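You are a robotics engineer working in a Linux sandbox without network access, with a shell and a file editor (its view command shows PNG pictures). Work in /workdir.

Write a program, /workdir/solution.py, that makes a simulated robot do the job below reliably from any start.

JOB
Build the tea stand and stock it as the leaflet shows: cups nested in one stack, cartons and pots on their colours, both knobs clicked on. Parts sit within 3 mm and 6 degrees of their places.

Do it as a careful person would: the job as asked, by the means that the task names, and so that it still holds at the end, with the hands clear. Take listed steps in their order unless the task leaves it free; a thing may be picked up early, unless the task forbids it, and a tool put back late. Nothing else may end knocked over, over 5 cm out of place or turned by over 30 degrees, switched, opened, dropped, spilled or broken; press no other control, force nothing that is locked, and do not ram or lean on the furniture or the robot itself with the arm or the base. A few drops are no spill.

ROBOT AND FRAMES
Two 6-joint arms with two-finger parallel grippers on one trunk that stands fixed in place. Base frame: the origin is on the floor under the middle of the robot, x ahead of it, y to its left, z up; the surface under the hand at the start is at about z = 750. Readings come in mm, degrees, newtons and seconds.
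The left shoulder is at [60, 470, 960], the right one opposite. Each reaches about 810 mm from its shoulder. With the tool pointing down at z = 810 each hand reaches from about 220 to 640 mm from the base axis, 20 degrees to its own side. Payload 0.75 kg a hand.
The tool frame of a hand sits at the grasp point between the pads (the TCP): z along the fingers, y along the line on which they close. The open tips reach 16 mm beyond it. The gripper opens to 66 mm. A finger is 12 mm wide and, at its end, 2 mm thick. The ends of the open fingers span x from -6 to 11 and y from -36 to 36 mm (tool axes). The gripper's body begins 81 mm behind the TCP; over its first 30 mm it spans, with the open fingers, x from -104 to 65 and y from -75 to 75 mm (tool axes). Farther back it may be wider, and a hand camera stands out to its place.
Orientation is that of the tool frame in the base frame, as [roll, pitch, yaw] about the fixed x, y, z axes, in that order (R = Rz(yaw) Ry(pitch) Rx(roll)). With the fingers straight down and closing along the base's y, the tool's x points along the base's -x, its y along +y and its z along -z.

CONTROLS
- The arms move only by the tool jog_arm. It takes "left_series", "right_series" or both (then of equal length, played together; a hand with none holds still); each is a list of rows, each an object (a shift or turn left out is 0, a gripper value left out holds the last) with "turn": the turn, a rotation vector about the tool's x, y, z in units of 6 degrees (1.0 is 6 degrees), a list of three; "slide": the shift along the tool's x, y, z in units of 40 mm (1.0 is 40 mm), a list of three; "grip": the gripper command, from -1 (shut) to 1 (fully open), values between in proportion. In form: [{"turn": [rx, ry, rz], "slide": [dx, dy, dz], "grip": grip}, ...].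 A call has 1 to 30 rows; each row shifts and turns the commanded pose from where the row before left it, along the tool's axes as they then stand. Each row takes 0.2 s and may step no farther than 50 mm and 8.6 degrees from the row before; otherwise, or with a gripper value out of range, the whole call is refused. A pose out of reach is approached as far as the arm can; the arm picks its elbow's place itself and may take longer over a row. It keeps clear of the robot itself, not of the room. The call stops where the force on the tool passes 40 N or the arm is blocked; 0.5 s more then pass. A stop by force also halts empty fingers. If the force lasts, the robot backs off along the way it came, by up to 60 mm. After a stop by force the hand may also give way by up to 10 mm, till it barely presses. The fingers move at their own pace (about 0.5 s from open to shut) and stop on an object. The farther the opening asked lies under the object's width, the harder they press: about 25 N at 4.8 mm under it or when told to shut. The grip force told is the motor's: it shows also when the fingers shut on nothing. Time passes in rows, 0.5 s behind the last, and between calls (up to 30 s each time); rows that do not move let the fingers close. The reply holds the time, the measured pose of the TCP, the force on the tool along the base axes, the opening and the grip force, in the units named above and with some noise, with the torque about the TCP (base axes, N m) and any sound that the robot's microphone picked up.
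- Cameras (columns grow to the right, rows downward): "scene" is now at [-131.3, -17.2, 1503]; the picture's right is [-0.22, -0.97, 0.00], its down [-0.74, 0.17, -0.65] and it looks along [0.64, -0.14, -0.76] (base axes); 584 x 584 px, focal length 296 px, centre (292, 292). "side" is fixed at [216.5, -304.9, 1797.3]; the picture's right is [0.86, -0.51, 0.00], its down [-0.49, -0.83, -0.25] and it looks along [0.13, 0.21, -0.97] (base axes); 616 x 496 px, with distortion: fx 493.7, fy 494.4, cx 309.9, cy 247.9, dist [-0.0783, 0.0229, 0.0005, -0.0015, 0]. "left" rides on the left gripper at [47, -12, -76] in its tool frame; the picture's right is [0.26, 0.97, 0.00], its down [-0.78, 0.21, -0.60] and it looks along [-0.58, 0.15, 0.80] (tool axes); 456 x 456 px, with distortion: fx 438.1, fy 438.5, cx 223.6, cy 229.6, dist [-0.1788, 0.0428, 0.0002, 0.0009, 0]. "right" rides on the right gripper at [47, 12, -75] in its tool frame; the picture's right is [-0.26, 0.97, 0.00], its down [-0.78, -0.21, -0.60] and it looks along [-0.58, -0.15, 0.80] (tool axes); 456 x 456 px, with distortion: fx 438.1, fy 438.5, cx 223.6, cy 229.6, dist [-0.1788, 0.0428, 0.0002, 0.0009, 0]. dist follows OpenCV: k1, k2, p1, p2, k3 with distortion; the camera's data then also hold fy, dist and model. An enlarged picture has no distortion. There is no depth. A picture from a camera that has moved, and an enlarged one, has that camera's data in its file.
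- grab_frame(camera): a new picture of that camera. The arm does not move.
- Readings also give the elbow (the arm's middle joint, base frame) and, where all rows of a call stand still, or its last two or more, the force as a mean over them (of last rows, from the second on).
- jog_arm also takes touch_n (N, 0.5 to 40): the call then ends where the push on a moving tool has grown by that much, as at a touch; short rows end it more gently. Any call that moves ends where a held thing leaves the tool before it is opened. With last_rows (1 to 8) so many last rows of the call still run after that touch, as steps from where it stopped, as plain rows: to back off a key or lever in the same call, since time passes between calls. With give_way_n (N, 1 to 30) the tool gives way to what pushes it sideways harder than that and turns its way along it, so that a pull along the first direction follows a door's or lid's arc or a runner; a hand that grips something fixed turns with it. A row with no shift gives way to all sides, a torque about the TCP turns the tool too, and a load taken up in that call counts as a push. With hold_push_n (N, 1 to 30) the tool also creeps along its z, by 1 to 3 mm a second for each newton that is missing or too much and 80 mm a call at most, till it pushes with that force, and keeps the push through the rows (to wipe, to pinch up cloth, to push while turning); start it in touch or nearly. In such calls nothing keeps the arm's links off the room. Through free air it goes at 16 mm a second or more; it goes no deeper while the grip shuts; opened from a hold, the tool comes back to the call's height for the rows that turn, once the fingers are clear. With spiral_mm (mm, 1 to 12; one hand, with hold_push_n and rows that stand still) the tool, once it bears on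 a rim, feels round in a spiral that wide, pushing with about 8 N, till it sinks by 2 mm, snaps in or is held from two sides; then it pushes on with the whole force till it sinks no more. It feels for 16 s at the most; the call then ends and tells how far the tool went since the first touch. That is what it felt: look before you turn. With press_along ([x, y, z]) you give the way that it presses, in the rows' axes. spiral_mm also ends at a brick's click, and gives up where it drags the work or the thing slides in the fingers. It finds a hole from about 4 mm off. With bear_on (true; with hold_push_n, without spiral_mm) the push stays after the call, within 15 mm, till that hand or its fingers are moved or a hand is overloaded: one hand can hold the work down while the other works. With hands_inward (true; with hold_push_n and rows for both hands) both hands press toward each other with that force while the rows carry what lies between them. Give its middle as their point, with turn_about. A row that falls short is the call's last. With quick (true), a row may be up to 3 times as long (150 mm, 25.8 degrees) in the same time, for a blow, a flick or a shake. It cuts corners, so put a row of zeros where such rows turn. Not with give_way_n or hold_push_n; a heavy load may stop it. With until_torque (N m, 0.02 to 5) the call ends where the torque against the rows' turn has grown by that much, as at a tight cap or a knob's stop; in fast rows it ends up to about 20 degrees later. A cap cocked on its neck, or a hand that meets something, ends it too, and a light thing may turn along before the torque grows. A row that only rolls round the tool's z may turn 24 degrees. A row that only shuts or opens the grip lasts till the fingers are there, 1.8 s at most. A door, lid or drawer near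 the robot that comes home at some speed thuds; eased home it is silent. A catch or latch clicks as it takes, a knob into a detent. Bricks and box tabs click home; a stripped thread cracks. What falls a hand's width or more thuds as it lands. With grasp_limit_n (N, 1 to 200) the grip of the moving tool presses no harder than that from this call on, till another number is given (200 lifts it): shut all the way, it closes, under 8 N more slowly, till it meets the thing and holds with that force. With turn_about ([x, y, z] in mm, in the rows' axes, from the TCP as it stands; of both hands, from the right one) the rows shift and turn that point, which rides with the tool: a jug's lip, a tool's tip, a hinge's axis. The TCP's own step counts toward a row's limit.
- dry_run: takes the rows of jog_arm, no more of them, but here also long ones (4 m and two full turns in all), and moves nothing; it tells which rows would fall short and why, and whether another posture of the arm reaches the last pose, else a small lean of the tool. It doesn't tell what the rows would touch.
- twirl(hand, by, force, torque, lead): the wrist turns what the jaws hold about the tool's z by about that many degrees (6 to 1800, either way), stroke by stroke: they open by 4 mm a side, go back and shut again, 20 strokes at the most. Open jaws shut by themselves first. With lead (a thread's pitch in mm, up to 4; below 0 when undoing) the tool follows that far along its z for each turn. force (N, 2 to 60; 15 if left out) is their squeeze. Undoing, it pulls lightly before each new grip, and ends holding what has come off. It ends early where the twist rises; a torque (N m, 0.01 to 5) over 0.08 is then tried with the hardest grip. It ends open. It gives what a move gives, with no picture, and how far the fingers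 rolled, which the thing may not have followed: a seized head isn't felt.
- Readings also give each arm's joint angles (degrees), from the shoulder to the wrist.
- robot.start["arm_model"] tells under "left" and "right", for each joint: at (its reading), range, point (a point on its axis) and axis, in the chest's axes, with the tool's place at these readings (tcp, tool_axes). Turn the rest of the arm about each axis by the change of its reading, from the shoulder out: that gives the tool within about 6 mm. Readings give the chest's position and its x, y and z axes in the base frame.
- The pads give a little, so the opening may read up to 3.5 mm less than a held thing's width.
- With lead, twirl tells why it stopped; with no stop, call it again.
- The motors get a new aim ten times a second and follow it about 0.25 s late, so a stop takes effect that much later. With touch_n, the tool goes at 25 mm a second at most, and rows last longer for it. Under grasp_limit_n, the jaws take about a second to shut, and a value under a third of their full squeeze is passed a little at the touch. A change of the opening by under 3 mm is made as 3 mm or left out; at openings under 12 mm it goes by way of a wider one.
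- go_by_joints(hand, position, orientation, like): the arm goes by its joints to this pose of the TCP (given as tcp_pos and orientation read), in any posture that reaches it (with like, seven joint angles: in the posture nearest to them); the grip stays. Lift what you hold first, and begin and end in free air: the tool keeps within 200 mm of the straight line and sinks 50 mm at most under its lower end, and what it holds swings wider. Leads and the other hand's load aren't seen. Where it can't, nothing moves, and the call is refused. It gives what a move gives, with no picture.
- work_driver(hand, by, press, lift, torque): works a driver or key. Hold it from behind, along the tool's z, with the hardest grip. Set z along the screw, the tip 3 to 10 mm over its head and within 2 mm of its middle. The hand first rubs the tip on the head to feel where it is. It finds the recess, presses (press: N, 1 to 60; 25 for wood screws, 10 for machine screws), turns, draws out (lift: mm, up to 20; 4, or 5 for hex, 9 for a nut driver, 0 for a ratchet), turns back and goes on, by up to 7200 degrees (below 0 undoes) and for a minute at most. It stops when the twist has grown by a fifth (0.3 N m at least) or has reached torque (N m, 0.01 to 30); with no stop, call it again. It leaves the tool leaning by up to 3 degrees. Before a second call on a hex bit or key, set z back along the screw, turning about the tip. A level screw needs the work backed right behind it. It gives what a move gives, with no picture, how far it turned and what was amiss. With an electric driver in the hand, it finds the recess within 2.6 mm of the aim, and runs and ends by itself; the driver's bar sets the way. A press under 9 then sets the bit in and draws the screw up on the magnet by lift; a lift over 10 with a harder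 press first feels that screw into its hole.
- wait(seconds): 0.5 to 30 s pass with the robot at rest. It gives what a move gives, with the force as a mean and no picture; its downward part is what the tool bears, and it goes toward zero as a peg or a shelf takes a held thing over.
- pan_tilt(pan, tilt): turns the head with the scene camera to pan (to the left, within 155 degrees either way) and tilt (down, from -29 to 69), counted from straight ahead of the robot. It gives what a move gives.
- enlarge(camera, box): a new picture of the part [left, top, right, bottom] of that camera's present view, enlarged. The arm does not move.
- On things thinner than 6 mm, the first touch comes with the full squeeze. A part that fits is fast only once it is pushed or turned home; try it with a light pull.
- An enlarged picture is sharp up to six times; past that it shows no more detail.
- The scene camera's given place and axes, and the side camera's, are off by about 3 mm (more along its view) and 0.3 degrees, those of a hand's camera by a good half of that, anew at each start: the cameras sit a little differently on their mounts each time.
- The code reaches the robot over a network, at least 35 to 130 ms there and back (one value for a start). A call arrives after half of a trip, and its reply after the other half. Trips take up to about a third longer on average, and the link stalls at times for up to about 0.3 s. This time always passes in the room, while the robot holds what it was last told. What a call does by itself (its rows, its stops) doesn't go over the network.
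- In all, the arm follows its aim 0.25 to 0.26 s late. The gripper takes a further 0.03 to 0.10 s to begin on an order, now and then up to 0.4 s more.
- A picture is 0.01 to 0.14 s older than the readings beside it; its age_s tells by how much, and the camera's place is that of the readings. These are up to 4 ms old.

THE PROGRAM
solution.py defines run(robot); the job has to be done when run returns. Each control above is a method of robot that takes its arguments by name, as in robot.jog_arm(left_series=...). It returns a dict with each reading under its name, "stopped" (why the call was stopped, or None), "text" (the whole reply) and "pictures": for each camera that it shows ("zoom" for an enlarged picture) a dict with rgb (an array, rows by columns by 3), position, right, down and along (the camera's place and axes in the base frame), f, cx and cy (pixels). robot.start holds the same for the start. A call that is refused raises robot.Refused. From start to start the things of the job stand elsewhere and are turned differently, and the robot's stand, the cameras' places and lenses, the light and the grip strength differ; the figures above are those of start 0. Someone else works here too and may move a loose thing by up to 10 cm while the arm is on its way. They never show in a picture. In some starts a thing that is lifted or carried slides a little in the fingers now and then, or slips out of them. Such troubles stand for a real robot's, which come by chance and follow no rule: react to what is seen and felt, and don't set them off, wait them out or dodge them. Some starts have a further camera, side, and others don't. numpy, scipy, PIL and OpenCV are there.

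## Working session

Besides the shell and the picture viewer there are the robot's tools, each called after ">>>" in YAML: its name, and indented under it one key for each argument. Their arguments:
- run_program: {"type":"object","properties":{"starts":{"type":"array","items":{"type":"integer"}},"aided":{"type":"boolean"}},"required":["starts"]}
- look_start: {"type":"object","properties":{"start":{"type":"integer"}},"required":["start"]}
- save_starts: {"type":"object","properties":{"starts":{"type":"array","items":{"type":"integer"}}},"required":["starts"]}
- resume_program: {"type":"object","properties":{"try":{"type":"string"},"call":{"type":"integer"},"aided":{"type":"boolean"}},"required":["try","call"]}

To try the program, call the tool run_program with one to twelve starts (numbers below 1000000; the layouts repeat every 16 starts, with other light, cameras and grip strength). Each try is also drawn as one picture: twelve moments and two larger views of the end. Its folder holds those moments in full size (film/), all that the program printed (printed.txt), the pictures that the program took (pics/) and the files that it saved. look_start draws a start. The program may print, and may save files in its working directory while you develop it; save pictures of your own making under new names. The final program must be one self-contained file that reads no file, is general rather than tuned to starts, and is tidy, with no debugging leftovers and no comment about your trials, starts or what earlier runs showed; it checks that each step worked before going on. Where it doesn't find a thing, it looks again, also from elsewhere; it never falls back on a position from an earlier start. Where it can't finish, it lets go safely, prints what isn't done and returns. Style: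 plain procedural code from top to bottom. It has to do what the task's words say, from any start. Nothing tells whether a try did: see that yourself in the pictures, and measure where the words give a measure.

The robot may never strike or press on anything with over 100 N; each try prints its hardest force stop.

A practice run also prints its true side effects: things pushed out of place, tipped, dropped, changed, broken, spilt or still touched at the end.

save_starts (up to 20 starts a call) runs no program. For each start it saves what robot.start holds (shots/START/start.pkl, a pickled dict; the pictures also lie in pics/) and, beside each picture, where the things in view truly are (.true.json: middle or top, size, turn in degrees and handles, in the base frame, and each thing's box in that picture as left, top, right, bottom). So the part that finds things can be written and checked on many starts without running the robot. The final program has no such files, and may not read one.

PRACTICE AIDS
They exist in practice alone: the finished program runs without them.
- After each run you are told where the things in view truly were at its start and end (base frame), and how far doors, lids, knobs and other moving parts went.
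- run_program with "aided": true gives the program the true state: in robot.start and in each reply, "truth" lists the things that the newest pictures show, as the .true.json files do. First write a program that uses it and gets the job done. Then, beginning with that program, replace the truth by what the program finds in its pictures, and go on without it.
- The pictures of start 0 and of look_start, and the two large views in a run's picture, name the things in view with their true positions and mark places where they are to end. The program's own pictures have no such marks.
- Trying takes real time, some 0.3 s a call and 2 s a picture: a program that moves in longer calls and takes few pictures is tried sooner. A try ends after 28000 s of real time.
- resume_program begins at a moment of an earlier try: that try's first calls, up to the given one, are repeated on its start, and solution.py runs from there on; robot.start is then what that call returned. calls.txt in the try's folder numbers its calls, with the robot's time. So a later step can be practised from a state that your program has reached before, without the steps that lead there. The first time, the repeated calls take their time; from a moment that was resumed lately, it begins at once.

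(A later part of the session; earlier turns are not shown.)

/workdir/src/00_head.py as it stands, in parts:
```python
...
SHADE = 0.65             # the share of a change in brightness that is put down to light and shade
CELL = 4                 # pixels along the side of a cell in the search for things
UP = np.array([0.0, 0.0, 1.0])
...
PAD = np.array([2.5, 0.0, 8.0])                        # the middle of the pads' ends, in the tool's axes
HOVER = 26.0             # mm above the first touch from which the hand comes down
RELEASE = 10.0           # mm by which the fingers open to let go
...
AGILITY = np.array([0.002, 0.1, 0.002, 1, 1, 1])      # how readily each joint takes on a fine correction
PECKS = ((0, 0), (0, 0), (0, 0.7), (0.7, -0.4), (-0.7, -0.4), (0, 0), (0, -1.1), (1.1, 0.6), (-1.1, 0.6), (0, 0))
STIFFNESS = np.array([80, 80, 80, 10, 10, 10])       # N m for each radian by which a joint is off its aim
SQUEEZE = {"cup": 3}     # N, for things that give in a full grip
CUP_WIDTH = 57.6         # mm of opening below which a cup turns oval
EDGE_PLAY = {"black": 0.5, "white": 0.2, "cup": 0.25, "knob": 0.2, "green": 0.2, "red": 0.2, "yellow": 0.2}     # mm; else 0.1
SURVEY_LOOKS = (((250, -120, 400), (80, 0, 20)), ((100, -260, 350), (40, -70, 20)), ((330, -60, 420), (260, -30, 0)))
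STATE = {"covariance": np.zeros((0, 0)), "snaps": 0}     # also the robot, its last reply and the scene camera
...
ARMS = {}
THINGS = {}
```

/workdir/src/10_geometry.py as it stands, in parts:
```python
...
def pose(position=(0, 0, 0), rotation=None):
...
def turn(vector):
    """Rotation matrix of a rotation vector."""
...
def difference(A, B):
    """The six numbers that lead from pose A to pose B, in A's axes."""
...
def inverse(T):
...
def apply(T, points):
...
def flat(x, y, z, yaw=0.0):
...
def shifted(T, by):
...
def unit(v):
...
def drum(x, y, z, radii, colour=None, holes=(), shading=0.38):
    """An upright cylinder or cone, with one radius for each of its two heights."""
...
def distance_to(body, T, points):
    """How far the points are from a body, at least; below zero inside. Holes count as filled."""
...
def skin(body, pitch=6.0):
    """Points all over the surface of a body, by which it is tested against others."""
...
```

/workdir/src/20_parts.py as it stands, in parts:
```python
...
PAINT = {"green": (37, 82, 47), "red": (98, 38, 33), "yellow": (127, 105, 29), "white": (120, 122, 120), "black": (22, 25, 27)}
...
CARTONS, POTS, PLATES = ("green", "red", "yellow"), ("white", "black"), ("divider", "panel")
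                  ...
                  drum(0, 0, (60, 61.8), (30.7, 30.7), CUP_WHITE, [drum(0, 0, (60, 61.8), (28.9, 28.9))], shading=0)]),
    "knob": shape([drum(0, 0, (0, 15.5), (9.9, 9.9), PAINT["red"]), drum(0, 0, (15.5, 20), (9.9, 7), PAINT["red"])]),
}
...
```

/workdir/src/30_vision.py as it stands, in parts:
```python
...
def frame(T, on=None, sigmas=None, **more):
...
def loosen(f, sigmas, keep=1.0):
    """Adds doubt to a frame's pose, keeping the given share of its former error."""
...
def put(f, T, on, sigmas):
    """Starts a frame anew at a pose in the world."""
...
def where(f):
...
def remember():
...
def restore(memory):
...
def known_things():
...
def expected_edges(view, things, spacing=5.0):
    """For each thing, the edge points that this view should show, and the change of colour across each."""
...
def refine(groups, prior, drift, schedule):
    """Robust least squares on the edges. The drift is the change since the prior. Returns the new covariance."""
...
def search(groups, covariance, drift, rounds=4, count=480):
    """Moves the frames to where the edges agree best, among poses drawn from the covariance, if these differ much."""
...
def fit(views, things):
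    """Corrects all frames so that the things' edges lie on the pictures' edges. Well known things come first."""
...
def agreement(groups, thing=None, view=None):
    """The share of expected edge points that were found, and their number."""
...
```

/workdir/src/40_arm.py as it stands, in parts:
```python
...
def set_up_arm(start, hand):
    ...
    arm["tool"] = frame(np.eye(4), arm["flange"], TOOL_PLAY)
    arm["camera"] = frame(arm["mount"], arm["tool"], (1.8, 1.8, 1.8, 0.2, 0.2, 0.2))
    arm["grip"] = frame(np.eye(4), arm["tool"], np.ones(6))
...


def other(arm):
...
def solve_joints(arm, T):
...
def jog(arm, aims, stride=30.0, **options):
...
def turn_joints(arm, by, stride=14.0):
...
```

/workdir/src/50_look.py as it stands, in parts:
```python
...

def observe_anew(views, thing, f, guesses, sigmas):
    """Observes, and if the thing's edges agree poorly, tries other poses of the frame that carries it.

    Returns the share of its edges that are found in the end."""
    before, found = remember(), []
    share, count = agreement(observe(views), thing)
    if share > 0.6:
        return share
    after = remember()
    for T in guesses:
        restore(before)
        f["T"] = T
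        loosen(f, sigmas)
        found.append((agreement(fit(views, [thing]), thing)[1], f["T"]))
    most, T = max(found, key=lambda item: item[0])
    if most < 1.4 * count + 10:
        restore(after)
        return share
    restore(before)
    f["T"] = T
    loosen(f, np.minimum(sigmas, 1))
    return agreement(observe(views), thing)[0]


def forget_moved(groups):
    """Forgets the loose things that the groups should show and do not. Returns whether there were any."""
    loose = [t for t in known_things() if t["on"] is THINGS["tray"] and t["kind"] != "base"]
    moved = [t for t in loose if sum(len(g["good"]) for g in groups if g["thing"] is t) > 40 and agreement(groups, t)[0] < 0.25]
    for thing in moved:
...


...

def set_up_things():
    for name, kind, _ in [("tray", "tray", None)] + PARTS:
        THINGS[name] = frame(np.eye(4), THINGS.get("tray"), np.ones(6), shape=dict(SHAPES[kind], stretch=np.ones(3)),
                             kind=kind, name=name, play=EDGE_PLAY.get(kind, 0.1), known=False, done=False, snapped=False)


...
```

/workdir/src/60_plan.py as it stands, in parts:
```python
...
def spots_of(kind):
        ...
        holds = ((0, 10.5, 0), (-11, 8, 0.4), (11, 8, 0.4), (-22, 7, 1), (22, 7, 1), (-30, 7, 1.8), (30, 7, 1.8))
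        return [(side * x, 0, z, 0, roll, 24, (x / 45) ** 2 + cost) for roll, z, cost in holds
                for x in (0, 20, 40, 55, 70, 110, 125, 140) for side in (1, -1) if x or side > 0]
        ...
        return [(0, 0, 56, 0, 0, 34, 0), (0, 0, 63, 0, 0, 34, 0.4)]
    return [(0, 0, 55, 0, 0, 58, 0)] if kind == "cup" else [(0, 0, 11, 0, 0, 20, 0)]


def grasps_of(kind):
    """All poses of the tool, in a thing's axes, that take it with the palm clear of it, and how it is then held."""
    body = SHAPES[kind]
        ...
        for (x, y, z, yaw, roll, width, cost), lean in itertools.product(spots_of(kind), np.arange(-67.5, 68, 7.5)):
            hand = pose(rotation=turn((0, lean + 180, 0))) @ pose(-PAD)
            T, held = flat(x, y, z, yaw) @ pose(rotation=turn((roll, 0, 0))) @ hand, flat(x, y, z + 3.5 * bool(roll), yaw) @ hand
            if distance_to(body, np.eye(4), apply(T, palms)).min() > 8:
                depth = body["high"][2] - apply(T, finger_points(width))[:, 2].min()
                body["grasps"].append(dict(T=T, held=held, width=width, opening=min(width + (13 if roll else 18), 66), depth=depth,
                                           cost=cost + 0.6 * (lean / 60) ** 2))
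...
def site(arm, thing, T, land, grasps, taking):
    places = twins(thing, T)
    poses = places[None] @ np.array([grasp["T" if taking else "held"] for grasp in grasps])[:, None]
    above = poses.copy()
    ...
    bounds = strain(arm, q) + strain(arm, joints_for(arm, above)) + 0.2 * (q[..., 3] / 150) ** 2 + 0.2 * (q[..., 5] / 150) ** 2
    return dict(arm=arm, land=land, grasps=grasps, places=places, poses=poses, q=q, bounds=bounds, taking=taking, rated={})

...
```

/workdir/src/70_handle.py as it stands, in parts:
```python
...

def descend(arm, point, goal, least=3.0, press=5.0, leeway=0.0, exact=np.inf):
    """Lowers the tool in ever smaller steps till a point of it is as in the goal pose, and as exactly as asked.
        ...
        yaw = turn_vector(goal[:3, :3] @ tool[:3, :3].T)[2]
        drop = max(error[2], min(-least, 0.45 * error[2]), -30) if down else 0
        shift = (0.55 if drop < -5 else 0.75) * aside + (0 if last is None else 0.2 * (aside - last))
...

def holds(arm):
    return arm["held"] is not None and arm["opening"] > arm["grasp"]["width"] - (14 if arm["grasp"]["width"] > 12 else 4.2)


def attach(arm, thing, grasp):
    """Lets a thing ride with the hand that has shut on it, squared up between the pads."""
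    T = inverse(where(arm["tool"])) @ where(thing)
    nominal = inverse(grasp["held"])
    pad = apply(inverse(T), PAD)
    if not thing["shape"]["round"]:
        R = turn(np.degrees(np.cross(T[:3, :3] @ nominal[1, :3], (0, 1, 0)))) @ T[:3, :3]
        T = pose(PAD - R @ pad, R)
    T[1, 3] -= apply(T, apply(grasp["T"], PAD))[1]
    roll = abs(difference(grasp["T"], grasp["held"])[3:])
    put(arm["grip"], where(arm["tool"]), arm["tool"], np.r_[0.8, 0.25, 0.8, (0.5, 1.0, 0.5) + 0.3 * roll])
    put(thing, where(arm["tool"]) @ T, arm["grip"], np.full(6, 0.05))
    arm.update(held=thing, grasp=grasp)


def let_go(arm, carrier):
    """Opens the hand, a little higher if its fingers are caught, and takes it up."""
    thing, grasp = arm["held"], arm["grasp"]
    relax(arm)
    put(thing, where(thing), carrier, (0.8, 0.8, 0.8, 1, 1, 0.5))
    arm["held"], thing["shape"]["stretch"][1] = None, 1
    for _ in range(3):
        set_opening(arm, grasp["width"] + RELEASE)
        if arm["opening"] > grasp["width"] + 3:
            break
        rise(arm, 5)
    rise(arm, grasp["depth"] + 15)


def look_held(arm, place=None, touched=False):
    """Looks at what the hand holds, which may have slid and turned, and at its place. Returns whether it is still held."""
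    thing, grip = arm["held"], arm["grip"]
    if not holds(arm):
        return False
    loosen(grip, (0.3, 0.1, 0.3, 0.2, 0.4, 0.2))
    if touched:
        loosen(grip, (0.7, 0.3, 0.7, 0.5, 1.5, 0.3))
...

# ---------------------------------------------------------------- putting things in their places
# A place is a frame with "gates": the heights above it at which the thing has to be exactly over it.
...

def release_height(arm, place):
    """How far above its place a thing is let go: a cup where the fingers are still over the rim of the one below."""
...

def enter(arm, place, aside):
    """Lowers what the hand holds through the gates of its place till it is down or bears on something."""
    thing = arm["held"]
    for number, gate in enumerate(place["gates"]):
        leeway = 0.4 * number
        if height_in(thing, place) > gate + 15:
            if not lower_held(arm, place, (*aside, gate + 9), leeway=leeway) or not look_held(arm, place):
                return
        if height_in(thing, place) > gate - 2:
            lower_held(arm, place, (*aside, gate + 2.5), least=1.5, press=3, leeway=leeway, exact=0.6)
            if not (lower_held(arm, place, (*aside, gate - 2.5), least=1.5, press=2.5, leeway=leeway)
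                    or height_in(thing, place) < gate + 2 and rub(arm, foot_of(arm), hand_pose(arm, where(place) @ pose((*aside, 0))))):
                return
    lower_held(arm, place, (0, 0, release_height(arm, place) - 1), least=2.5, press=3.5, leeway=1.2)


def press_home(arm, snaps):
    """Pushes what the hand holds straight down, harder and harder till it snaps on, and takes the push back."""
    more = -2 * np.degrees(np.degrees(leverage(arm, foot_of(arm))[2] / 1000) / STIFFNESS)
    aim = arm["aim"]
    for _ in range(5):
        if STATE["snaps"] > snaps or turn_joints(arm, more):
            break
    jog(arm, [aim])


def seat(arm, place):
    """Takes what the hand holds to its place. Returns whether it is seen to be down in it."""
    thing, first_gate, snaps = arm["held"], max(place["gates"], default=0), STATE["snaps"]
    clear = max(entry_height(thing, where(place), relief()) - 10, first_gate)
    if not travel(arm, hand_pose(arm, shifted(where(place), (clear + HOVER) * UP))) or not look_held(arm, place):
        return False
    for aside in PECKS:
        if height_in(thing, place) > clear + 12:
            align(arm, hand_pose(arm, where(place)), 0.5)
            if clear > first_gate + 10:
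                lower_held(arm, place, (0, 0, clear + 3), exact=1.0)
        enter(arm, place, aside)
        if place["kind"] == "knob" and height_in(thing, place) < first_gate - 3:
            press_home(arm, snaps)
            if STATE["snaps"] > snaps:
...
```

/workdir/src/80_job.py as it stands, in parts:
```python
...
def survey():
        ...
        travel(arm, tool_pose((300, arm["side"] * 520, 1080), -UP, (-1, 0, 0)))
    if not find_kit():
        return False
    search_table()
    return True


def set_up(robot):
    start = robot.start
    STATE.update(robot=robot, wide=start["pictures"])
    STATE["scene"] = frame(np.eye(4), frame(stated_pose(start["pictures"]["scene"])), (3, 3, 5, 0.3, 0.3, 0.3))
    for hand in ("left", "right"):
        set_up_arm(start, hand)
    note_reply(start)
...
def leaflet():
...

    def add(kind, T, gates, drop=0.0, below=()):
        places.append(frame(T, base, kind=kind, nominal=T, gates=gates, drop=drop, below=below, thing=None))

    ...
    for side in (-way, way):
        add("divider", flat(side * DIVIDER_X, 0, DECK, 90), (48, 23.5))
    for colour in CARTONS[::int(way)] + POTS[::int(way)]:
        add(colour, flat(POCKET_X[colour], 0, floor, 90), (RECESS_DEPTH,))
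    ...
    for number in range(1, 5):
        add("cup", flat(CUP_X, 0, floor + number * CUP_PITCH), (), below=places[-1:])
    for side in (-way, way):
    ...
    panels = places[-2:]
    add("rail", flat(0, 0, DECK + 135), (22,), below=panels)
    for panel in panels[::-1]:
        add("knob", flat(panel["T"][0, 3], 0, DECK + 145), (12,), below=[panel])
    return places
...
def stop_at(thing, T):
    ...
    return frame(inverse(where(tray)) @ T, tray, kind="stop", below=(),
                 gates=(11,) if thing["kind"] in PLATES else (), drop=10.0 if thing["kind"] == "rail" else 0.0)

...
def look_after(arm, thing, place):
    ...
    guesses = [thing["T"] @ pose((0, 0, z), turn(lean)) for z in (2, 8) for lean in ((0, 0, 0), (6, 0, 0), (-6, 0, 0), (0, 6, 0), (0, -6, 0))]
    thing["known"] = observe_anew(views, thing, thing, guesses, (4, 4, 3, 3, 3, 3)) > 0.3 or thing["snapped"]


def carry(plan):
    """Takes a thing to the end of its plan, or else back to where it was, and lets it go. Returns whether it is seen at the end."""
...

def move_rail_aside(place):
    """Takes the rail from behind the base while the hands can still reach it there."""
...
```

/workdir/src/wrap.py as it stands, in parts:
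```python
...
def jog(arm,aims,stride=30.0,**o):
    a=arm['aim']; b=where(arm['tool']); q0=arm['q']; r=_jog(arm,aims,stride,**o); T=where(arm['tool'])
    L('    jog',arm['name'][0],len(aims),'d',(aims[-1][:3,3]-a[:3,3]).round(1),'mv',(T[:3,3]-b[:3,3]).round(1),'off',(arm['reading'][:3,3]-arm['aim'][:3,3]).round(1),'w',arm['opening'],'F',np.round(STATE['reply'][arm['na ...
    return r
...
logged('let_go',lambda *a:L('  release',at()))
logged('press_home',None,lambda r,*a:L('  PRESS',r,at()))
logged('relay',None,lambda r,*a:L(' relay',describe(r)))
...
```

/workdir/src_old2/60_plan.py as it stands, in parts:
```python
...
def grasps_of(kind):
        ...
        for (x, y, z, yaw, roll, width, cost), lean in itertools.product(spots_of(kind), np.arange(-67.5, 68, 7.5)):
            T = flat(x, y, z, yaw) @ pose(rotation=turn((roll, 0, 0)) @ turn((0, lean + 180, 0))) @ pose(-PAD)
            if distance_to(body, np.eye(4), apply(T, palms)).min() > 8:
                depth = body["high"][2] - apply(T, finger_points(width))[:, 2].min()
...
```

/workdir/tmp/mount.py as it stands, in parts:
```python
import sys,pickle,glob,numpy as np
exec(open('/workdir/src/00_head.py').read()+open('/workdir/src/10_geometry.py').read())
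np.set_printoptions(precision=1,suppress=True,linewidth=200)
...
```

```bash
cd /workdir; cp -r src src_old3; cat > tmp/p1.py <<'E'
exec(open('tmp/ed.py').read())
# --- calibration
sub('40_arm.py','(1.8, 1.8, 1.8, 0.2, 0.2, 0.2))','(2.7, 2.7, 2.7, 0.2, 0.2, 0.2))')
sub('50_look.py','''def set_up_things():''','''def calibrate(arm):
    """Finds how a hand's camera sits on its mount, by the fingers' edges at two openings. Returns the share of them found."""
    views = []
    for opening in (20, 46):
        set_opening(arm, opening)
        views.append(dict(take(arm["name"]), robot=[dict(finger) for finger in arm["fingers"]]))
    memory, outcomes = remember(), []
    for shift in [(0, 0, 0), *itertools.product((-3, 3), repeat=3)]:
        restore(memory)
        arm["camera"]["T"] = pose(shift) @ arm["mount"]
        prior, drift = STATE["covariance"], np.zeros(len(STATE["covariance"]))
        for schedule in ((2.5, 1.5), (2.0, 1.3, 1.0, 0.8)):
            groups = [group for view in views for group in expected_edges(view, view["robot"])]
            if groups and len(schedule) == 2:
                search(groups, prior, drift)
            if groups:
                STATE["covariance"] = refine(groups, prior, drift, schedule)
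        outcomes.append((*agreement(groups), remember()))
    share, count, best = max(outcomes, key=lambda outcome: outcome[1])
    restore(best if share > 0.6 and count > 60 else memory)
    return share if count > 60 else 0.0


def set_up_things():''')
sub('80_job.py','''    if not find_kit():
        return False
    search_table()
''','''    if not find_kit():
        return False
    for arm in ARMS.values():
        for eye, target in SURVEY_LOOKS:
            T = viewpoint(arm, tray_point(arm, eye), tray_point(arm, target))
            if T is not None and travel(arm, T) and calibrate(arm) > 0.6:
                break
        else:
            return False
        rest(arm)
    search_table()
''')
# --- knob
sub('20_parts.py','drum(0, 0, (15.5, 20), (9.9, 7), PAINT["red"])]),','drum(0, 0, (15.5, 20), (9.9, 7), PAINT["red"], shading=0.75)]),')
# --- grasps
sub('60_plan.py','''0, roll, 24, (x / 45) ** 2 + cost)''','''0, roll, 24 + abs(roll) / 15, (x / 45) ** 2 + cost)''')
sub('60_plan.py','''[(0, 0, 55, 0, 0, 58, 0)] if kind == "cup" else [(0, 0, 11, 0, 0, 20, 0)]''','''[(0, 0, 58, 0, 0, 58, 0)] if kind == "cup" else [(0, 0, 13, 0, 0, 20, 0)]''')
sub('60_plan.py','''that take it with the palm clear of it, and how it is then held."""''','''that take it with the palm clear of it."""''')
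sub('60_plan.py','''            hand = pose(rotation=turn((0, lean + 180, 0))) @ pose(-PAD)
            T, held = flat(x, y, z, yaw) @ pose(rotation=turn((roll, 0, 0))) @ hand, flat(x, y, z + 3.5 * bool(roll), yaw) @ hand
''','''            T = flat(x, y, z, yaw) @ pose(rotation=turn((roll, 0, 0)) @ turn((0, lean + 180, 0))) @ pose(-PAD)
''')
sub('60_plan.py','dict(T=T, held=held, width=width,','dict(T=T, roll=roll, width=width,')
sub('60_plan.py','(13 if roll else 18)','(12 if roll else 18)')
sub('60_plan.py','grasp["T" if taking else "held"]','grasp["T"]')
sub('60_plan.py','''    return dict(arm=arm, land=land,''','''    for failed in thing["failed"] if taking else ():
        bounds += 1.5 * np.exp(5 * (np.einsum("gtij,ij->gt", poses[..., :3, :3], failed) - 3))
    return dict(arm=arm, land=land,''')
sub('50_look.py','done=False, snapped=False)','done=False, snapped=False, failed=[])')
sub('00_head.py','''SQUEEZE = {"cup": 3}     # N, for things that give in a full grip
''','''CUP_GRIP = 56.0          # mm of opening that holds a cup lightly
''')
sub('00_head.py','''PECKS = ((0, 0), (0, 0), (0, 0.7), (0.7, -0.4), (-0.7, -0.4), (0, 0), (0, -1.1), (1.1, 0.6), (-1.1, 0.6), (0, 0))''',
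 '''PECKS = ((0, 0), (0, 0), (0, 0.9), (0.9, -0.5), (-0.9, -0.5), (0, -1.7), (1.5, 0.9), (-1.5, 0.9))       # mm aside, try by try''')
# --- looking
between('50_look.py','def observe_anew(','def forget_moved(','''def observe_anew(views, thing, f, guesses, sigmas):
    """Observes, and if the thing's edges agree poorly, tries other poses of the frame that carries it.

    Returns the share of its edges that are found in the end. A fit that finds few of them is not kept."""
    before, found = remember(), []
    share, count = agreement(observe(views), thing)
    if share > 0.6:
        return share
    after = remember()
    for T in guesses:
        restore(before)
        f["T"] = T
        loosen(f, sigmas)
        found.append((agreement(fit(views, [thing]), thing)[1], f["T"]))
    most, T = max(found, key=lambda item: item[0])
    restore(after)
    if most > 1.4 * count + 10:
        restore(before)
        f["T"] = T
        loosen(f, np.minimum(sigmas, 1))
        share = agreement(observe(views), thing)[0]
    if share < SEEN:
        restore(before)
        observe(views, [t for t in known_things() if t is not thing])
    return share


''')
sub('00_head.py','CELL = 4 ','SEEN = 0.3               # the share of its edges by which a thing counts as seen\nCELL = 4 ')
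# --- handling
sub('70_handle.py','least=3.0, press=5.0, leeway=0.0, exact=np.inf):','least=3.0, most=30.0, press=5.0, leeway=0.0, exact=np.inf):')
sub('70_handle.py','0.45 * error[2]), -30) if down','0.45 * error[2]), -most) if down')
between('70_handle.py','def holds(arm):','# ---------------------------------------------------------------- putting things','''def holds(arm):
    return arm["held"] is not None and arm["opening"] > arm["grasp"]["width"] - (8 if arm["grasp"]["width"] > 12 else 4.2)


def attach(arm, thing, grasp):
    """Lets a thing ride with the hand that has shut on it, squared up between the pads."""
    T = inverse(where(arm["tool"])) @ where(thing)
    pad = apply(inverse(T), PAD)
    if not thing["shape"]["round"]:
        R = turn(np.degrees(np.cross(T[:3, :3] @ grasp["T"][:3, 1], (0, 1, 0)))) @ T[:3, :3]
        T = pose(PAD - R @ pad, R)
    T[1, 3] -= apply(T, apply(grasp["T"], PAD))[1]
    rolled = abs(grasp["roll"] * T[:3, 0])
    put(arm["grip"], where(arm["tool"]), arm["tool"], np.r_[0.8, 0.25 + 0.04 * norm(rolled), 0.8, (0.5, 1.0, 0.5) + 0.3 * rolled])
    put(thing, where(arm["tool"]) @ T, arm["grip"], np.full(6, 0.05))
    arm.update(held=thing, grasp=grasp)


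def let_go(arm, carrier):
    """Opens the hand and takes it up."""
    thing, grasp = arm["held"], arm["grasp"]
    relax(arm)
    put(thing, where(thing), carrier, (0.8, 0.8, 0.8, 1, 1, 0.5))
    arm["held"], thing["shape"]["stretch"][1] = None, 1
    set_opening(arm, grasp["width"] + RELEASE)
    rise(arm, grasp["depth"] + 15)


def loosen_touched(thing):
    """Allows for a thing having pushed the base, and the parts on it that it touches."""
    base, points = THINGS["base"], apply(where(thing), skin(thing["shape"]))
    loosen(base, (1.5, 1.5, 0, 0, 0, 0.5))
    for near in known_things():
        if near["on"] is base and distance_to(near["shape"], where(near), points).min() < 4:
            loosen(near, (0.5, 0.5, 0.3, 0.7, 0.2 if near["kind"] in ("wall", "rail") else 0.7, 0.1))


def look_held(arm, place=None, touched=False):
    """Looks at what the hand holds, which may have slid and turned, and at its place. Returns whether it is seen in the hand."""
    thing, grip = arm["held"], arm["grip"]
    if not holds(arm):
        return False
    loosen(grip, (0.3, 0.1, 0.3, 0.2, 0.4, 0.2))
    if touched:
        loosen(grip, (0.7, 0.3, 0.7, 0.5, 1.5, 0.3))
        loosen_touched(thing)
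    views = views_of(arm, np.vstack([surroundings(thing, where(f)) for f in (place or thing, thing)]))
    down = unit(-where(arm["tool"])[2, :3] * (1, 0, 1))
    rolled = arm["grasp"]["roll"] * (inverse(where(arm["tool"])) @ where(thing))[:3, 0]
    slips = [(slide, (0, pivot, 0)) for slide in (0, 5, 10, 15, -5) for pivot in (0, -7, 7)]
    slips += [(slide, share * rolled) for slide in (0, 4) for share in (0.5, 1) if rolled.any()]
    guesses = [pose(PAD + slide * down, turn(spin)) @ pose(-PAD) @ grip["T"] for slide, spin in slips]
    share = observe_anew(views, thing, grip, guesses, (3, 0.4, 3, 1.5, 4, 0.7))
    if place:
        follow(place)
    return holds(arm) and share >= SEEN


def pick(arm, thing, plan):
    """Takes a thing from where it stands. Returns whether it is seen in the hand."""
    grasp = plan["grasp"]
    put(thing, plan["start"], thing["on"], (1.2, 1.2, 0.3, 0.3, 0.3, 0.1 if thing["shape"]["round"] else 1.2))
    arm["resting"] = False
    set_opening(arm, grasp["opening"])
    if not travel(arm, shifted(where(thing) @ grasp["T"], (grasp["depth"] + HOVER) * UP)):
        return False
    for height in (grasp["depth"] + 4, 0):
        groups = look(arm, surroundings(thing, where(thing)))
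        thing["known"] = agreement(groups, thing)[0] > 0.4
        if forget_moved(groups) or not thing["known"]:
            rise(arm, 50)
            return False
        if height:
            align(arm, where(thing) @ grasp["T"], 1.0)
        if not descend(arm, PAD, shifted(where(thing) @ grasp["T"], height * UP), least=3 if height else 2, exact=1.0):
            rise(arm, grasp["depth"] + HOVER)
            return False
    set_opening(arm, CUP_GRIP if thing["kind"] == "cup" else 0)
    attach(arm, thing, grasp)
    if arm["opening"] > grasp["width"] + 1.2:
        let_go(arm, plan["carrier"])
        return False
    rise(arm, 40)
    if thing["kind"] == "cup":
        loosen(arm["grip"], (3, 0.5, 2, 1, 3, 0))
    return look_held(arm)


''')
between('70_handle.py','def release_height(','@@END@@' if 0 else 'def enter(','''def lodged(thing, place):
    """Whether all of a thing's foot is so far down in its place that it stays there when it is let go."""
    corners = thing["shape"]["corners"]
    foot = apply(inverse(where(place)) @ where(thing), corners[corners[:, 2] < 0.1])
    return foot[:, 2].max() < place["lodge"] and norm(foot[:, :2].mean(0)) < place["lodge"]


''')
s=open('src/70_handle.py').read()
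s=s[:s.index('def enter(')]+'''def enter(arm, place, aside):
    """Lowers what the hand holds through the gates of its place till it is down or bears on something."""
    thing = arm["held"]
    for number, gate in enumerate(place["gates"]):
        leeway = 0.4 * number
        if height_in(thing, place) > gate + 15:
            if not lower_held(arm, place, (*aside, gate + 9), leeway=leeway) or not look_held(arm, place):
                return
        if height_in(thing, place) > gate - 4:
            lower_held(arm, place, (*aside, gate + 2.5), least=1.5, press=3, leeway=leeway, exact=0.6)
            if not (lower_held(arm, place, (*aside, gate - 4.5), least=1.5, most=2.5, press=2.5, leeway=leeway)
                    or height_in(thing, place) < gate + 2 and rub(arm, foot_of(arm), hand_pose(arm, where(place) @ pose((*aside, 0))))):
                return
    lower_held(arm, place, (0, 0, -1), least=2.5, most=6 if place["gates"] else 20, press=3.5, leeway=1.2)


def seat(arm, place):
    """Takes what the hand holds to its place. Returns whether it is seen to be down in it."""
    thing, first_gate = arm["held"], max(place["gates"], default=0)
    clear = max(entry_height(thing, where(place), relief()) - 10, first_gate)
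    if not travel(arm, hand_pose(arm, shifted(where(place), (clear + HOVER) * UP))) or not look_held(arm, place):
        return False
    for aside in PECKS:
        if height_in(thing, place) > clear + 12:
            align(arm, hand_pose(arm, where(place)), 0.5)
            if clear > first_gate + 10:
                lower_held(arm, place, (0, 0, clear + 3), exact=1.0)
        enter(arm, place, aside)
        relax(arm)
        if not look_held(arm, place, True):
            return False
        if lodged(thing, place):
            return True
        height, turned = height_in(thing, place), norm(difference(where(place), where(thing))[3:5])
        if place["kind"] in PLATES and height < first_gate - 6:
            continue        # drawn up out of their slots, it would take the walls along
        if place["kind"] == "wall" and height < first_gate - 1.5 and rub(arm, foot_of(arm), hand_pose(arm, where(place))):
            continue
        gate = min([gate for gate in place["gates"] if gate > height - 5], default=height)
        loosen_touched(thing)
        rise(arm, (gate + 9 if turned < 2 else clear + HOVER) - height)
        if not look_held(arm, place):
            return False
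    return False


def tamp(arm, thing):
    """Pushes a knob or a cup that has just been let go down with the fingertips, a knob till it snaps on."""
    set_opening(arm, CUP_GRIP + 1 if thing["kind"] == "cup" else 0)
    look(arm, surroundings(thing, where(thing)))
    tool, points = where(arm["tool"]), finger_points(arm["opening"])
    heights = apply(tool, points)[:, 2]
    tip = np.mean(points[heights < heights.min() + 1.5], axis=0) * (1, 0, 1)
    on_top = shifted(tool, apply(where(thing), thing["shape"]["height"] * UP) - apply(tool, tip))
    if descend(arm, tip, shifted(on_top, 6 * UP), exact=1.0):
        descend(arm, tip, shifted(on_top, -15 * UP), least=2, most=2.5, press=3, leeway=0.5)
        more, aim = -1.5 * np.degrees(np.degrees(leverage(arm, tip)[2] / 1000) / STIFFNESS), arm["aim"]
        snaps = sum(t["snapped"] for t in THINGS.values())
        for _ in range(7 if thing["kind"] == "knob" else 0):
            if STATE["snaps"] > snaps or STATE["reply"][arm["name"] + "_contact_force"][2] > 28 or turn_joints(arm, more):
                break
        jog(arm, [aim])
    loosen_touched(thing)
    rise(arm, 25)
'''
open('src/70_handle.py','w').write(s)
# --- job
sub('80_job.py','''    def add(kind, T, gates, drop=0.0, below=()):
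        places.append(frame(T, base, kind=kind, nominal=T, gates=gates, drop=drop, below=below, thing=None))''','''    def add(kind, T, gates, lodge=4.5, below=()):
        places.append(frame(T, base, kind=kind, nominal=T, gates=gates, lodge=lodge, below=below, thing=None))''')
sub('80_job.py','DECK, 90), (48, 23.5))\n    for colour','DECK, 90), (48, 23.5), 15)\n    for colour')
sub('80_job.py','(), below=places[-1:])','(), 14, places[-1:])')
sub('80_job.py','DECK, 90), (48, 23.5))\n    panels','DECK, 90), (48, 23.5), 15)\n    panels')
sub('80_job.py','(22,), below=panels)','(22,), 12, panels)')
sub('80_job.py','(12,), below=[panel])','(12,), 6, [panel])')
sub('80_job.py','drop=10.0 if thing["kind"] == "rail" else 0.0)','lodge=20 if thing["kind"] == "rail" else 7)')
between('80_job.py','def carry(plan):','def move_rail_aside','''def set_back(arm, taken_at):
    """Lowers what the hand holds to where the tool was when it took it."""
    clear = entry_height(arm["held"], taken_at @ inverse(where(arm["tool"])) @ where(arm["held"]), relief())
    travel(arm, shifted(taken_at, (clear + HOVER) * UP))
    align(arm, taken_at, 1.0)
    descend(arm, foot_of(arm), taken_at, least=2, most=15, press=3.5)


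def home(thing, place):
    """Whether a thing that has been let go needs no more pushing."""
    if place["kind"] == "knob":
        thing["snapped"] = thing["snapped"] or STATE["snaps"] > sum(t["snapped"] for t in THINGS.values())
        return thing["snapped"]
    return place["kind"] != "cup" or height_in(thing, place) < 1.8


def carry(plan):
    """Takes a thing to the end of its plan, or else back to where it was, and lets it go. Returns whether it is seen at the end."""
    arm, thing, place = plan["arm"], plan["thing"], plan["place"]
    place["T"] = inverse(where(place["on"])) @ plan["end"]
    follow(place)
    rest(other(arm))
    plan["carrier"] = thing["on"]
    origin = stop_at(thing, plan["start"]) if thing["on"] is THINGS["tray"] else place
    if not (pick(arm, thing, plan) and seat(arm, place)):
        if thing["known"]:
            thing["failed"].append((plan["start"] @ plan["grasp"]["T"])[:3, :3])
        place = origin
        if holds(arm) and not (look_held(arm) and seat(arm, place)) and holds(arm):
            set_back(arm, hand_pose(arm, where(place)))
    if not holds(arm):
        if arm["held"]:
            let_go(arm, THINGS["tray"])
            thing["known"] = False
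        return False
    let_go(arm, place["on"])
    look_after(arm, thing, place)
    for _ in range(3):
        if thing["known"] and lodged(thing, place) and not home(thing, place):
            tamp(arm, thing)
            home(thing, place)
            look_after(arm, thing, place)
    return thing["known"] and place is plan["place"]


def fill(place):
    """Brings a part to its place. Returns whether it sits there."""
    for _ in range(7):
        if len(known_things()) < len(THINGS):
            search_table()
        plan = choose(place)
        if plan and carry(plan) and plan["place"] is place:
            thing = plan["thing"]
            if thing["snapped"] or (lodged(thing, place) if place["kind"] == "cup" else place["kind"] != "knob" and sits(thing, place)):
                thing["done"], place["thing"] = True, thing
                return True
    return False


''')
sub('80_job.py','(4, 4, 3, 3, 3, 3)) > 0.3 or','(4, 4, 3, 3, 3, 3)) >= SEEN or')
sub('wrap.py',"logged('press_home',None,lambda r,*a:L('  PRESS',r,at()))","logged('tamp',lambda arm,t:L('  TAMP',t['name'],rel(t,where(DEV['place']))))\nlogged('look_after',None,lambda r,arm,t,p:L('  AFTER',t['known'],rel(t,where(p))))\nlogged('calibrate',None,lambda r,arm:L('CALIB',arm['name'],round(r,2),difference(arm['mount'],arm['camera']['T'])))\nlogged('set_back',lambda *a:L('SETBACK'))\nlogged('attach',lambda arm,t,g:L('  grasp off',(where(arm['tool'])[:3,3]-(where(t)@g['T'])[:3,3]).round(1),'w',arm['opening']))")
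sub('wrap.py',"    L('    jog',arm","    print(DEV['calls'],arm['name'][0],*np.r_[arm['q'],arm['q']-q0,solve_joints(arm,inverse(arm['shoulder'])@arm['aim'])+arm['flange']['total']-arm['q']].round(2),file=DEV.setdefault('jl',open('joints.txt','a')),flush=True)\n    L('    jog',arm")
E
python tmp/p1.py; cat tmp/ed.py; cat > src/e17.py <<'E'
def run(robot):
    robot=Counting(robot)
    set_up(robot); L('SURVEY',survey()); STATE['places']=leaflet(); checkpoint('0a')
    try:
        DEV['cap']=DEV['calls']+300
        L('PARK',move_rail_aside(STATE['places'][-3]))
        for k,place in enumerate(STATE['places']):
            if place['kind']!='cup': continue
            DEV['cap']=DEV['calls']+300
            r=fill(place); L('FILL',k,place['kind'],r)
            if not r: break
    except RuntimeError as e: print('ERR',e); L('ERR',e); return
    DEV['cap']=1e9
    for arm in ARMS.values():
        if not arm['held']: rest(arm)
E
./build.sh e17
```

```text
def sub(f,a,b):
    f='/workdir/src/'+f; s=open(f).read(); assert s.count(a)==1,(f,a,s.count(a)); open(f,'w').write(s.replace(a,b))
def between(f,a,b,new):
    "replace from the start of a up to (not including) b"
    f='/workdir/src/'+f; s=open(f).read(); i=s.index(a); j=s.index(b,i+1) if b else len(s); open(f,'w').write(s[:i]+new+s[j:])
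```

>>> run_program:
  starts: [17,24,26]

```text
start 17: the program ran to its end; ended at 389 s after 345 calls; force stops 0; side effects: none; picture: runs/037_start17/film.png
truly, at the start (base frame, mm): stand base middle [566.0, -49.0, 768.0], turned -89.0 degrees; long wall middle [473.0, -50.0, 783.0], turned -89.0 degrees; long wall middle [420.0, -51.0, 783.0], turned -89.0 degrees; short divider middle [620.0, -253.0, 788.0], turned -89.0 degrees; short divider middle [620.0, -293.0, 788.0], turned -89.0 degrees; tall end panel middle [620.0, -333.0, 833.0], turned -89.0 degrees; tall end panel middle [621.0, -373.0, 833.0], turned -89.0 degrees; top rail middle [669.0, -48.0, 776.0], turned -89.0 degrees; small tea cup middle [432.0, 265.0, 786.0], turned -89.0 degrees; small tea cup middle [534.0, 293.0, 786.0], turned -93.0 degrees; small tea cup middle [653.0, 290.0, 786.0], turned 34.0 degrees; small tea cup middle [428.0, 172.0, 786.0], turned -89.0 degrees; small tea cup middle [523.0, 173.0, 786.0], turned -89.0 degrees; tea carton middle [513.0, -317.0, 794.0], turned -26.0 degrees; tea carton middle [499.0, -375.0, 794.0], turned -89.0 degrees; tea carton middle [498.0, -255.0, 794.0], turned -89.0 degrees
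truly, at the end (base frame, mm): stand base middle [566.0, -49.0, 768.0], turned -89.0 degrees; long wall middle [473.0, -50.0, 783.0], turned -89.0 degrees; long wall middle [420.0, -51.0, 783.0], turned -89.0 degrees; short divider middle [620.0, -253.0, 788.0], turned -89.0 degrees; short divider middle [620.0, -293.0, 788.0], turned -89.0 degrees; tall end panel middle [620.0, -333.0, 833.0], turned -89.0 degrees; tall end panel middle [621.0, -373.0, 833.0], turned -89.0 degrees; top rail middle [669.0, -48.0, 776.0], turned -89.0 degrees; small tea cup middle [565.0, 42.0, 844.0], turned 44.0 degrees; small tea cup middle [565.0, 42.0, 831.0], turned -154.0 degrees; small tea cup middle [565.0, 42.0, 804.0], turned 3.0 degrees; small tea cup middle [565.0, 42.0, 858.0], turned -180.0 degrees; small tea cup middle [565.0, 42.0, 819.0], turned -136.0 degrees; tea carton middle [513.0, -317.0, 794.0], turned -26.0 degrees; tea carton middle [499.0, -375.0, 794.0], turned -89.0 degrees; tea carton middle [498.0, -255.0, 794.0], turned -89.0 degrees

start 24: the program ran to its end; ended at 785 s after 711 calls; force stops 0; side effects: none; picture: runs/037_start24/film.png
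truly, at the start (base frame, mm): stand base middle [463.0, 42.0, 768.0], turned -90.0 degrees; long wall middle [370.0, 42.0, 783.0], turned -90.0 degrees; long wall middle [317.0, 42.0, 783.0], turned -90.0 degrees; short divider middle [513.0, -164.0, 788.0], turned -90.0 degrees; short divider middle [513.0, -204.0, 788.0], turned -90.0 degrees; tall end panel middle [513.0, -244.0, 833.0], turned -90.0 degrees; tall end panel middle [513.0, -284.0, 833.0], turned -90.0 degrees; top rail middle [566.0, 41.0, 776.0], turned -90.0 degrees; small tea cup middle [356.0, 384.0, 786.0], turned -61.0 degrees; small tea cup middle [453.0, 343.0, 786.0], turned 81.0 degrees; small tea cup middle [552.0, 335.0, 786.0], turned -87.0 degrees; small tea cup middle [328.0, 264.0, 786.0], turned -90.0 degrees; small tea cup middle [423.0, 264.0, 786.0], turned -90.0 degrees; tea carton middle [391.0, -223.0, 794.0], turned -90.0 degrees; tea carton middle [388.0, -305.0, 794.0], turned -108.0 degrees; tea carton middle [363.0, -153.0, 794.0], turned -167.0 degrees
truly, at the end (base frame, mm): stand base middle [463.0, 42.0, 768.0], turned -90.0 degrees; long wall middle [370.0, 42.0, 783.0], turned -90.0 degrees; long wall middle [317.0, 42.0, 783.0], turned -90.0 degrees; short divider middle [513.0, -163.0, 788.0], turned -90.0 degrees; short divider middle [513.0, -203.0, 788.0], turned -90.0 degrees; tall end panel middle [513.0, -243.0, 833.0], turned -90.0 degrees; tall end panel middle [513.0, -283.0, 833.0], turned -90.0 degrees; top rail middle [425.0, 536.0, 755.0], turned -151.0 degrees; small tea cup middle [465.0, 132.0, 817.0], turned -111.0 degrees; small tea cup middle [465.0, 132.0, 846.0], turned -53.0 degrees; small tea cup middle [465.0, 132.0, 832.0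], turned 2.0 degrees; small tea cup middle [465.0, 132.0, 804.0], turned -111.0 degrees; small tea cup middle [465.0, 132.0, 859.0], turned -71.0 degrees; tea carton middle [391.0, -223.0, 794.0], turned -90.0 degrees; tea carton middle [388.0, -305.0, 794.0], turned -108.0 degrees; tea carton middle [363.0, -153.0, 794.0], turned -167.0 degrees

start 26: the program ran to its end; ended at 399 s after 331 calls; force stops 0; side effects: none; picture: runs/037_start26/film.png
truly, at the start (base frame, mm): stand base middle [534.0, -90.0, 768.0], turned -90.0 degrees; long wall middle [441.0, -90.0, 783.0], turned -90.0 degrees; long wall middle [388.0, -90.0, 783.0], turned -90.0 degrees; short divider middle [585.0, -295.0, 788.0], turned -90.0 degrees; short divider middle [585.0, -335.0, 788.0], turned -90.0 degrees; tall end panel middle [585.0, -375.0, 833.0], turned -90.0 degrees; tall end panel middle [585.0, -415.0, 833.0], turned -90.0 degrees; top rail middle [637.0, -90.0, 776.0], turned -90.0 degrees; small tea cup middle [371.0, 228.0, 786.0], turned -56.0 degrees; small tea cup middle [503.0, 225.0, 786.0], turned -90.0 degrees; small tea cup middle [602.0, 193.0, 786.0], turned -73.0 degrees; small tea cup middle [398.0, 132.0, 786.0], turned -90.0 degrees; small tea cup middle [493.0, 132.0, 786.0], turned -90.0 degrees; tea carton middle [450.0, -380.0, 794.0], turned 90.0 degrees; tea carton middle [387.0, -416.0, 794.0], turned 8.0 degrees; tea carton middle [463.0, -295.0, 794.0], turned -90.0 degrees
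truly, at the end (base frame, mm): stand base middle [534.0, -90.0, 768.0], turned -90.0 degrees; long wall middle [441.0, -90.0, 783.0], turned -90.0 degrees; long wall middle [388.0, -90.0, 783.0], turned -90.0 degrees; short divider middle [585.0, -295.0, 788.0], turned -90.0 degrees; short divider middle [585.0, -335.0, 788.0], turned -90.0 degrees; tall end panel middle [585.0, -375.0, 833.0], turned -90.0 degrees; tall end panel middle [585.0, -415.0, 833.0], turned -90.0 degrees; top rail middle [637.0, -90.0, 776.0], turned -90.0 degrees; small tea cup middle [533.0, -1.0, 829.0], turned 93.0 degrees; small tea cup middle [533.0, -1.0, 816.0], turned -69.0 degrees; small tea cup middle [533.0, -1.0, 804.0], turned -87.0 degrees; small tea cup middle [533.0, -1.0, 855.0], turned -160.0 degrees; small tea cup middle [533.0, -1.0, 842.0], turned -69.0 degrees; tea carton middle [450.0, -380.0, 794.0], turned 90.0 degrees; tea carton middle [387.0, -416.0, 794.0], turned 9.0 degrees; tea carton middle [463.0, -295.0, 794.0], turned -90.0 degrees
```

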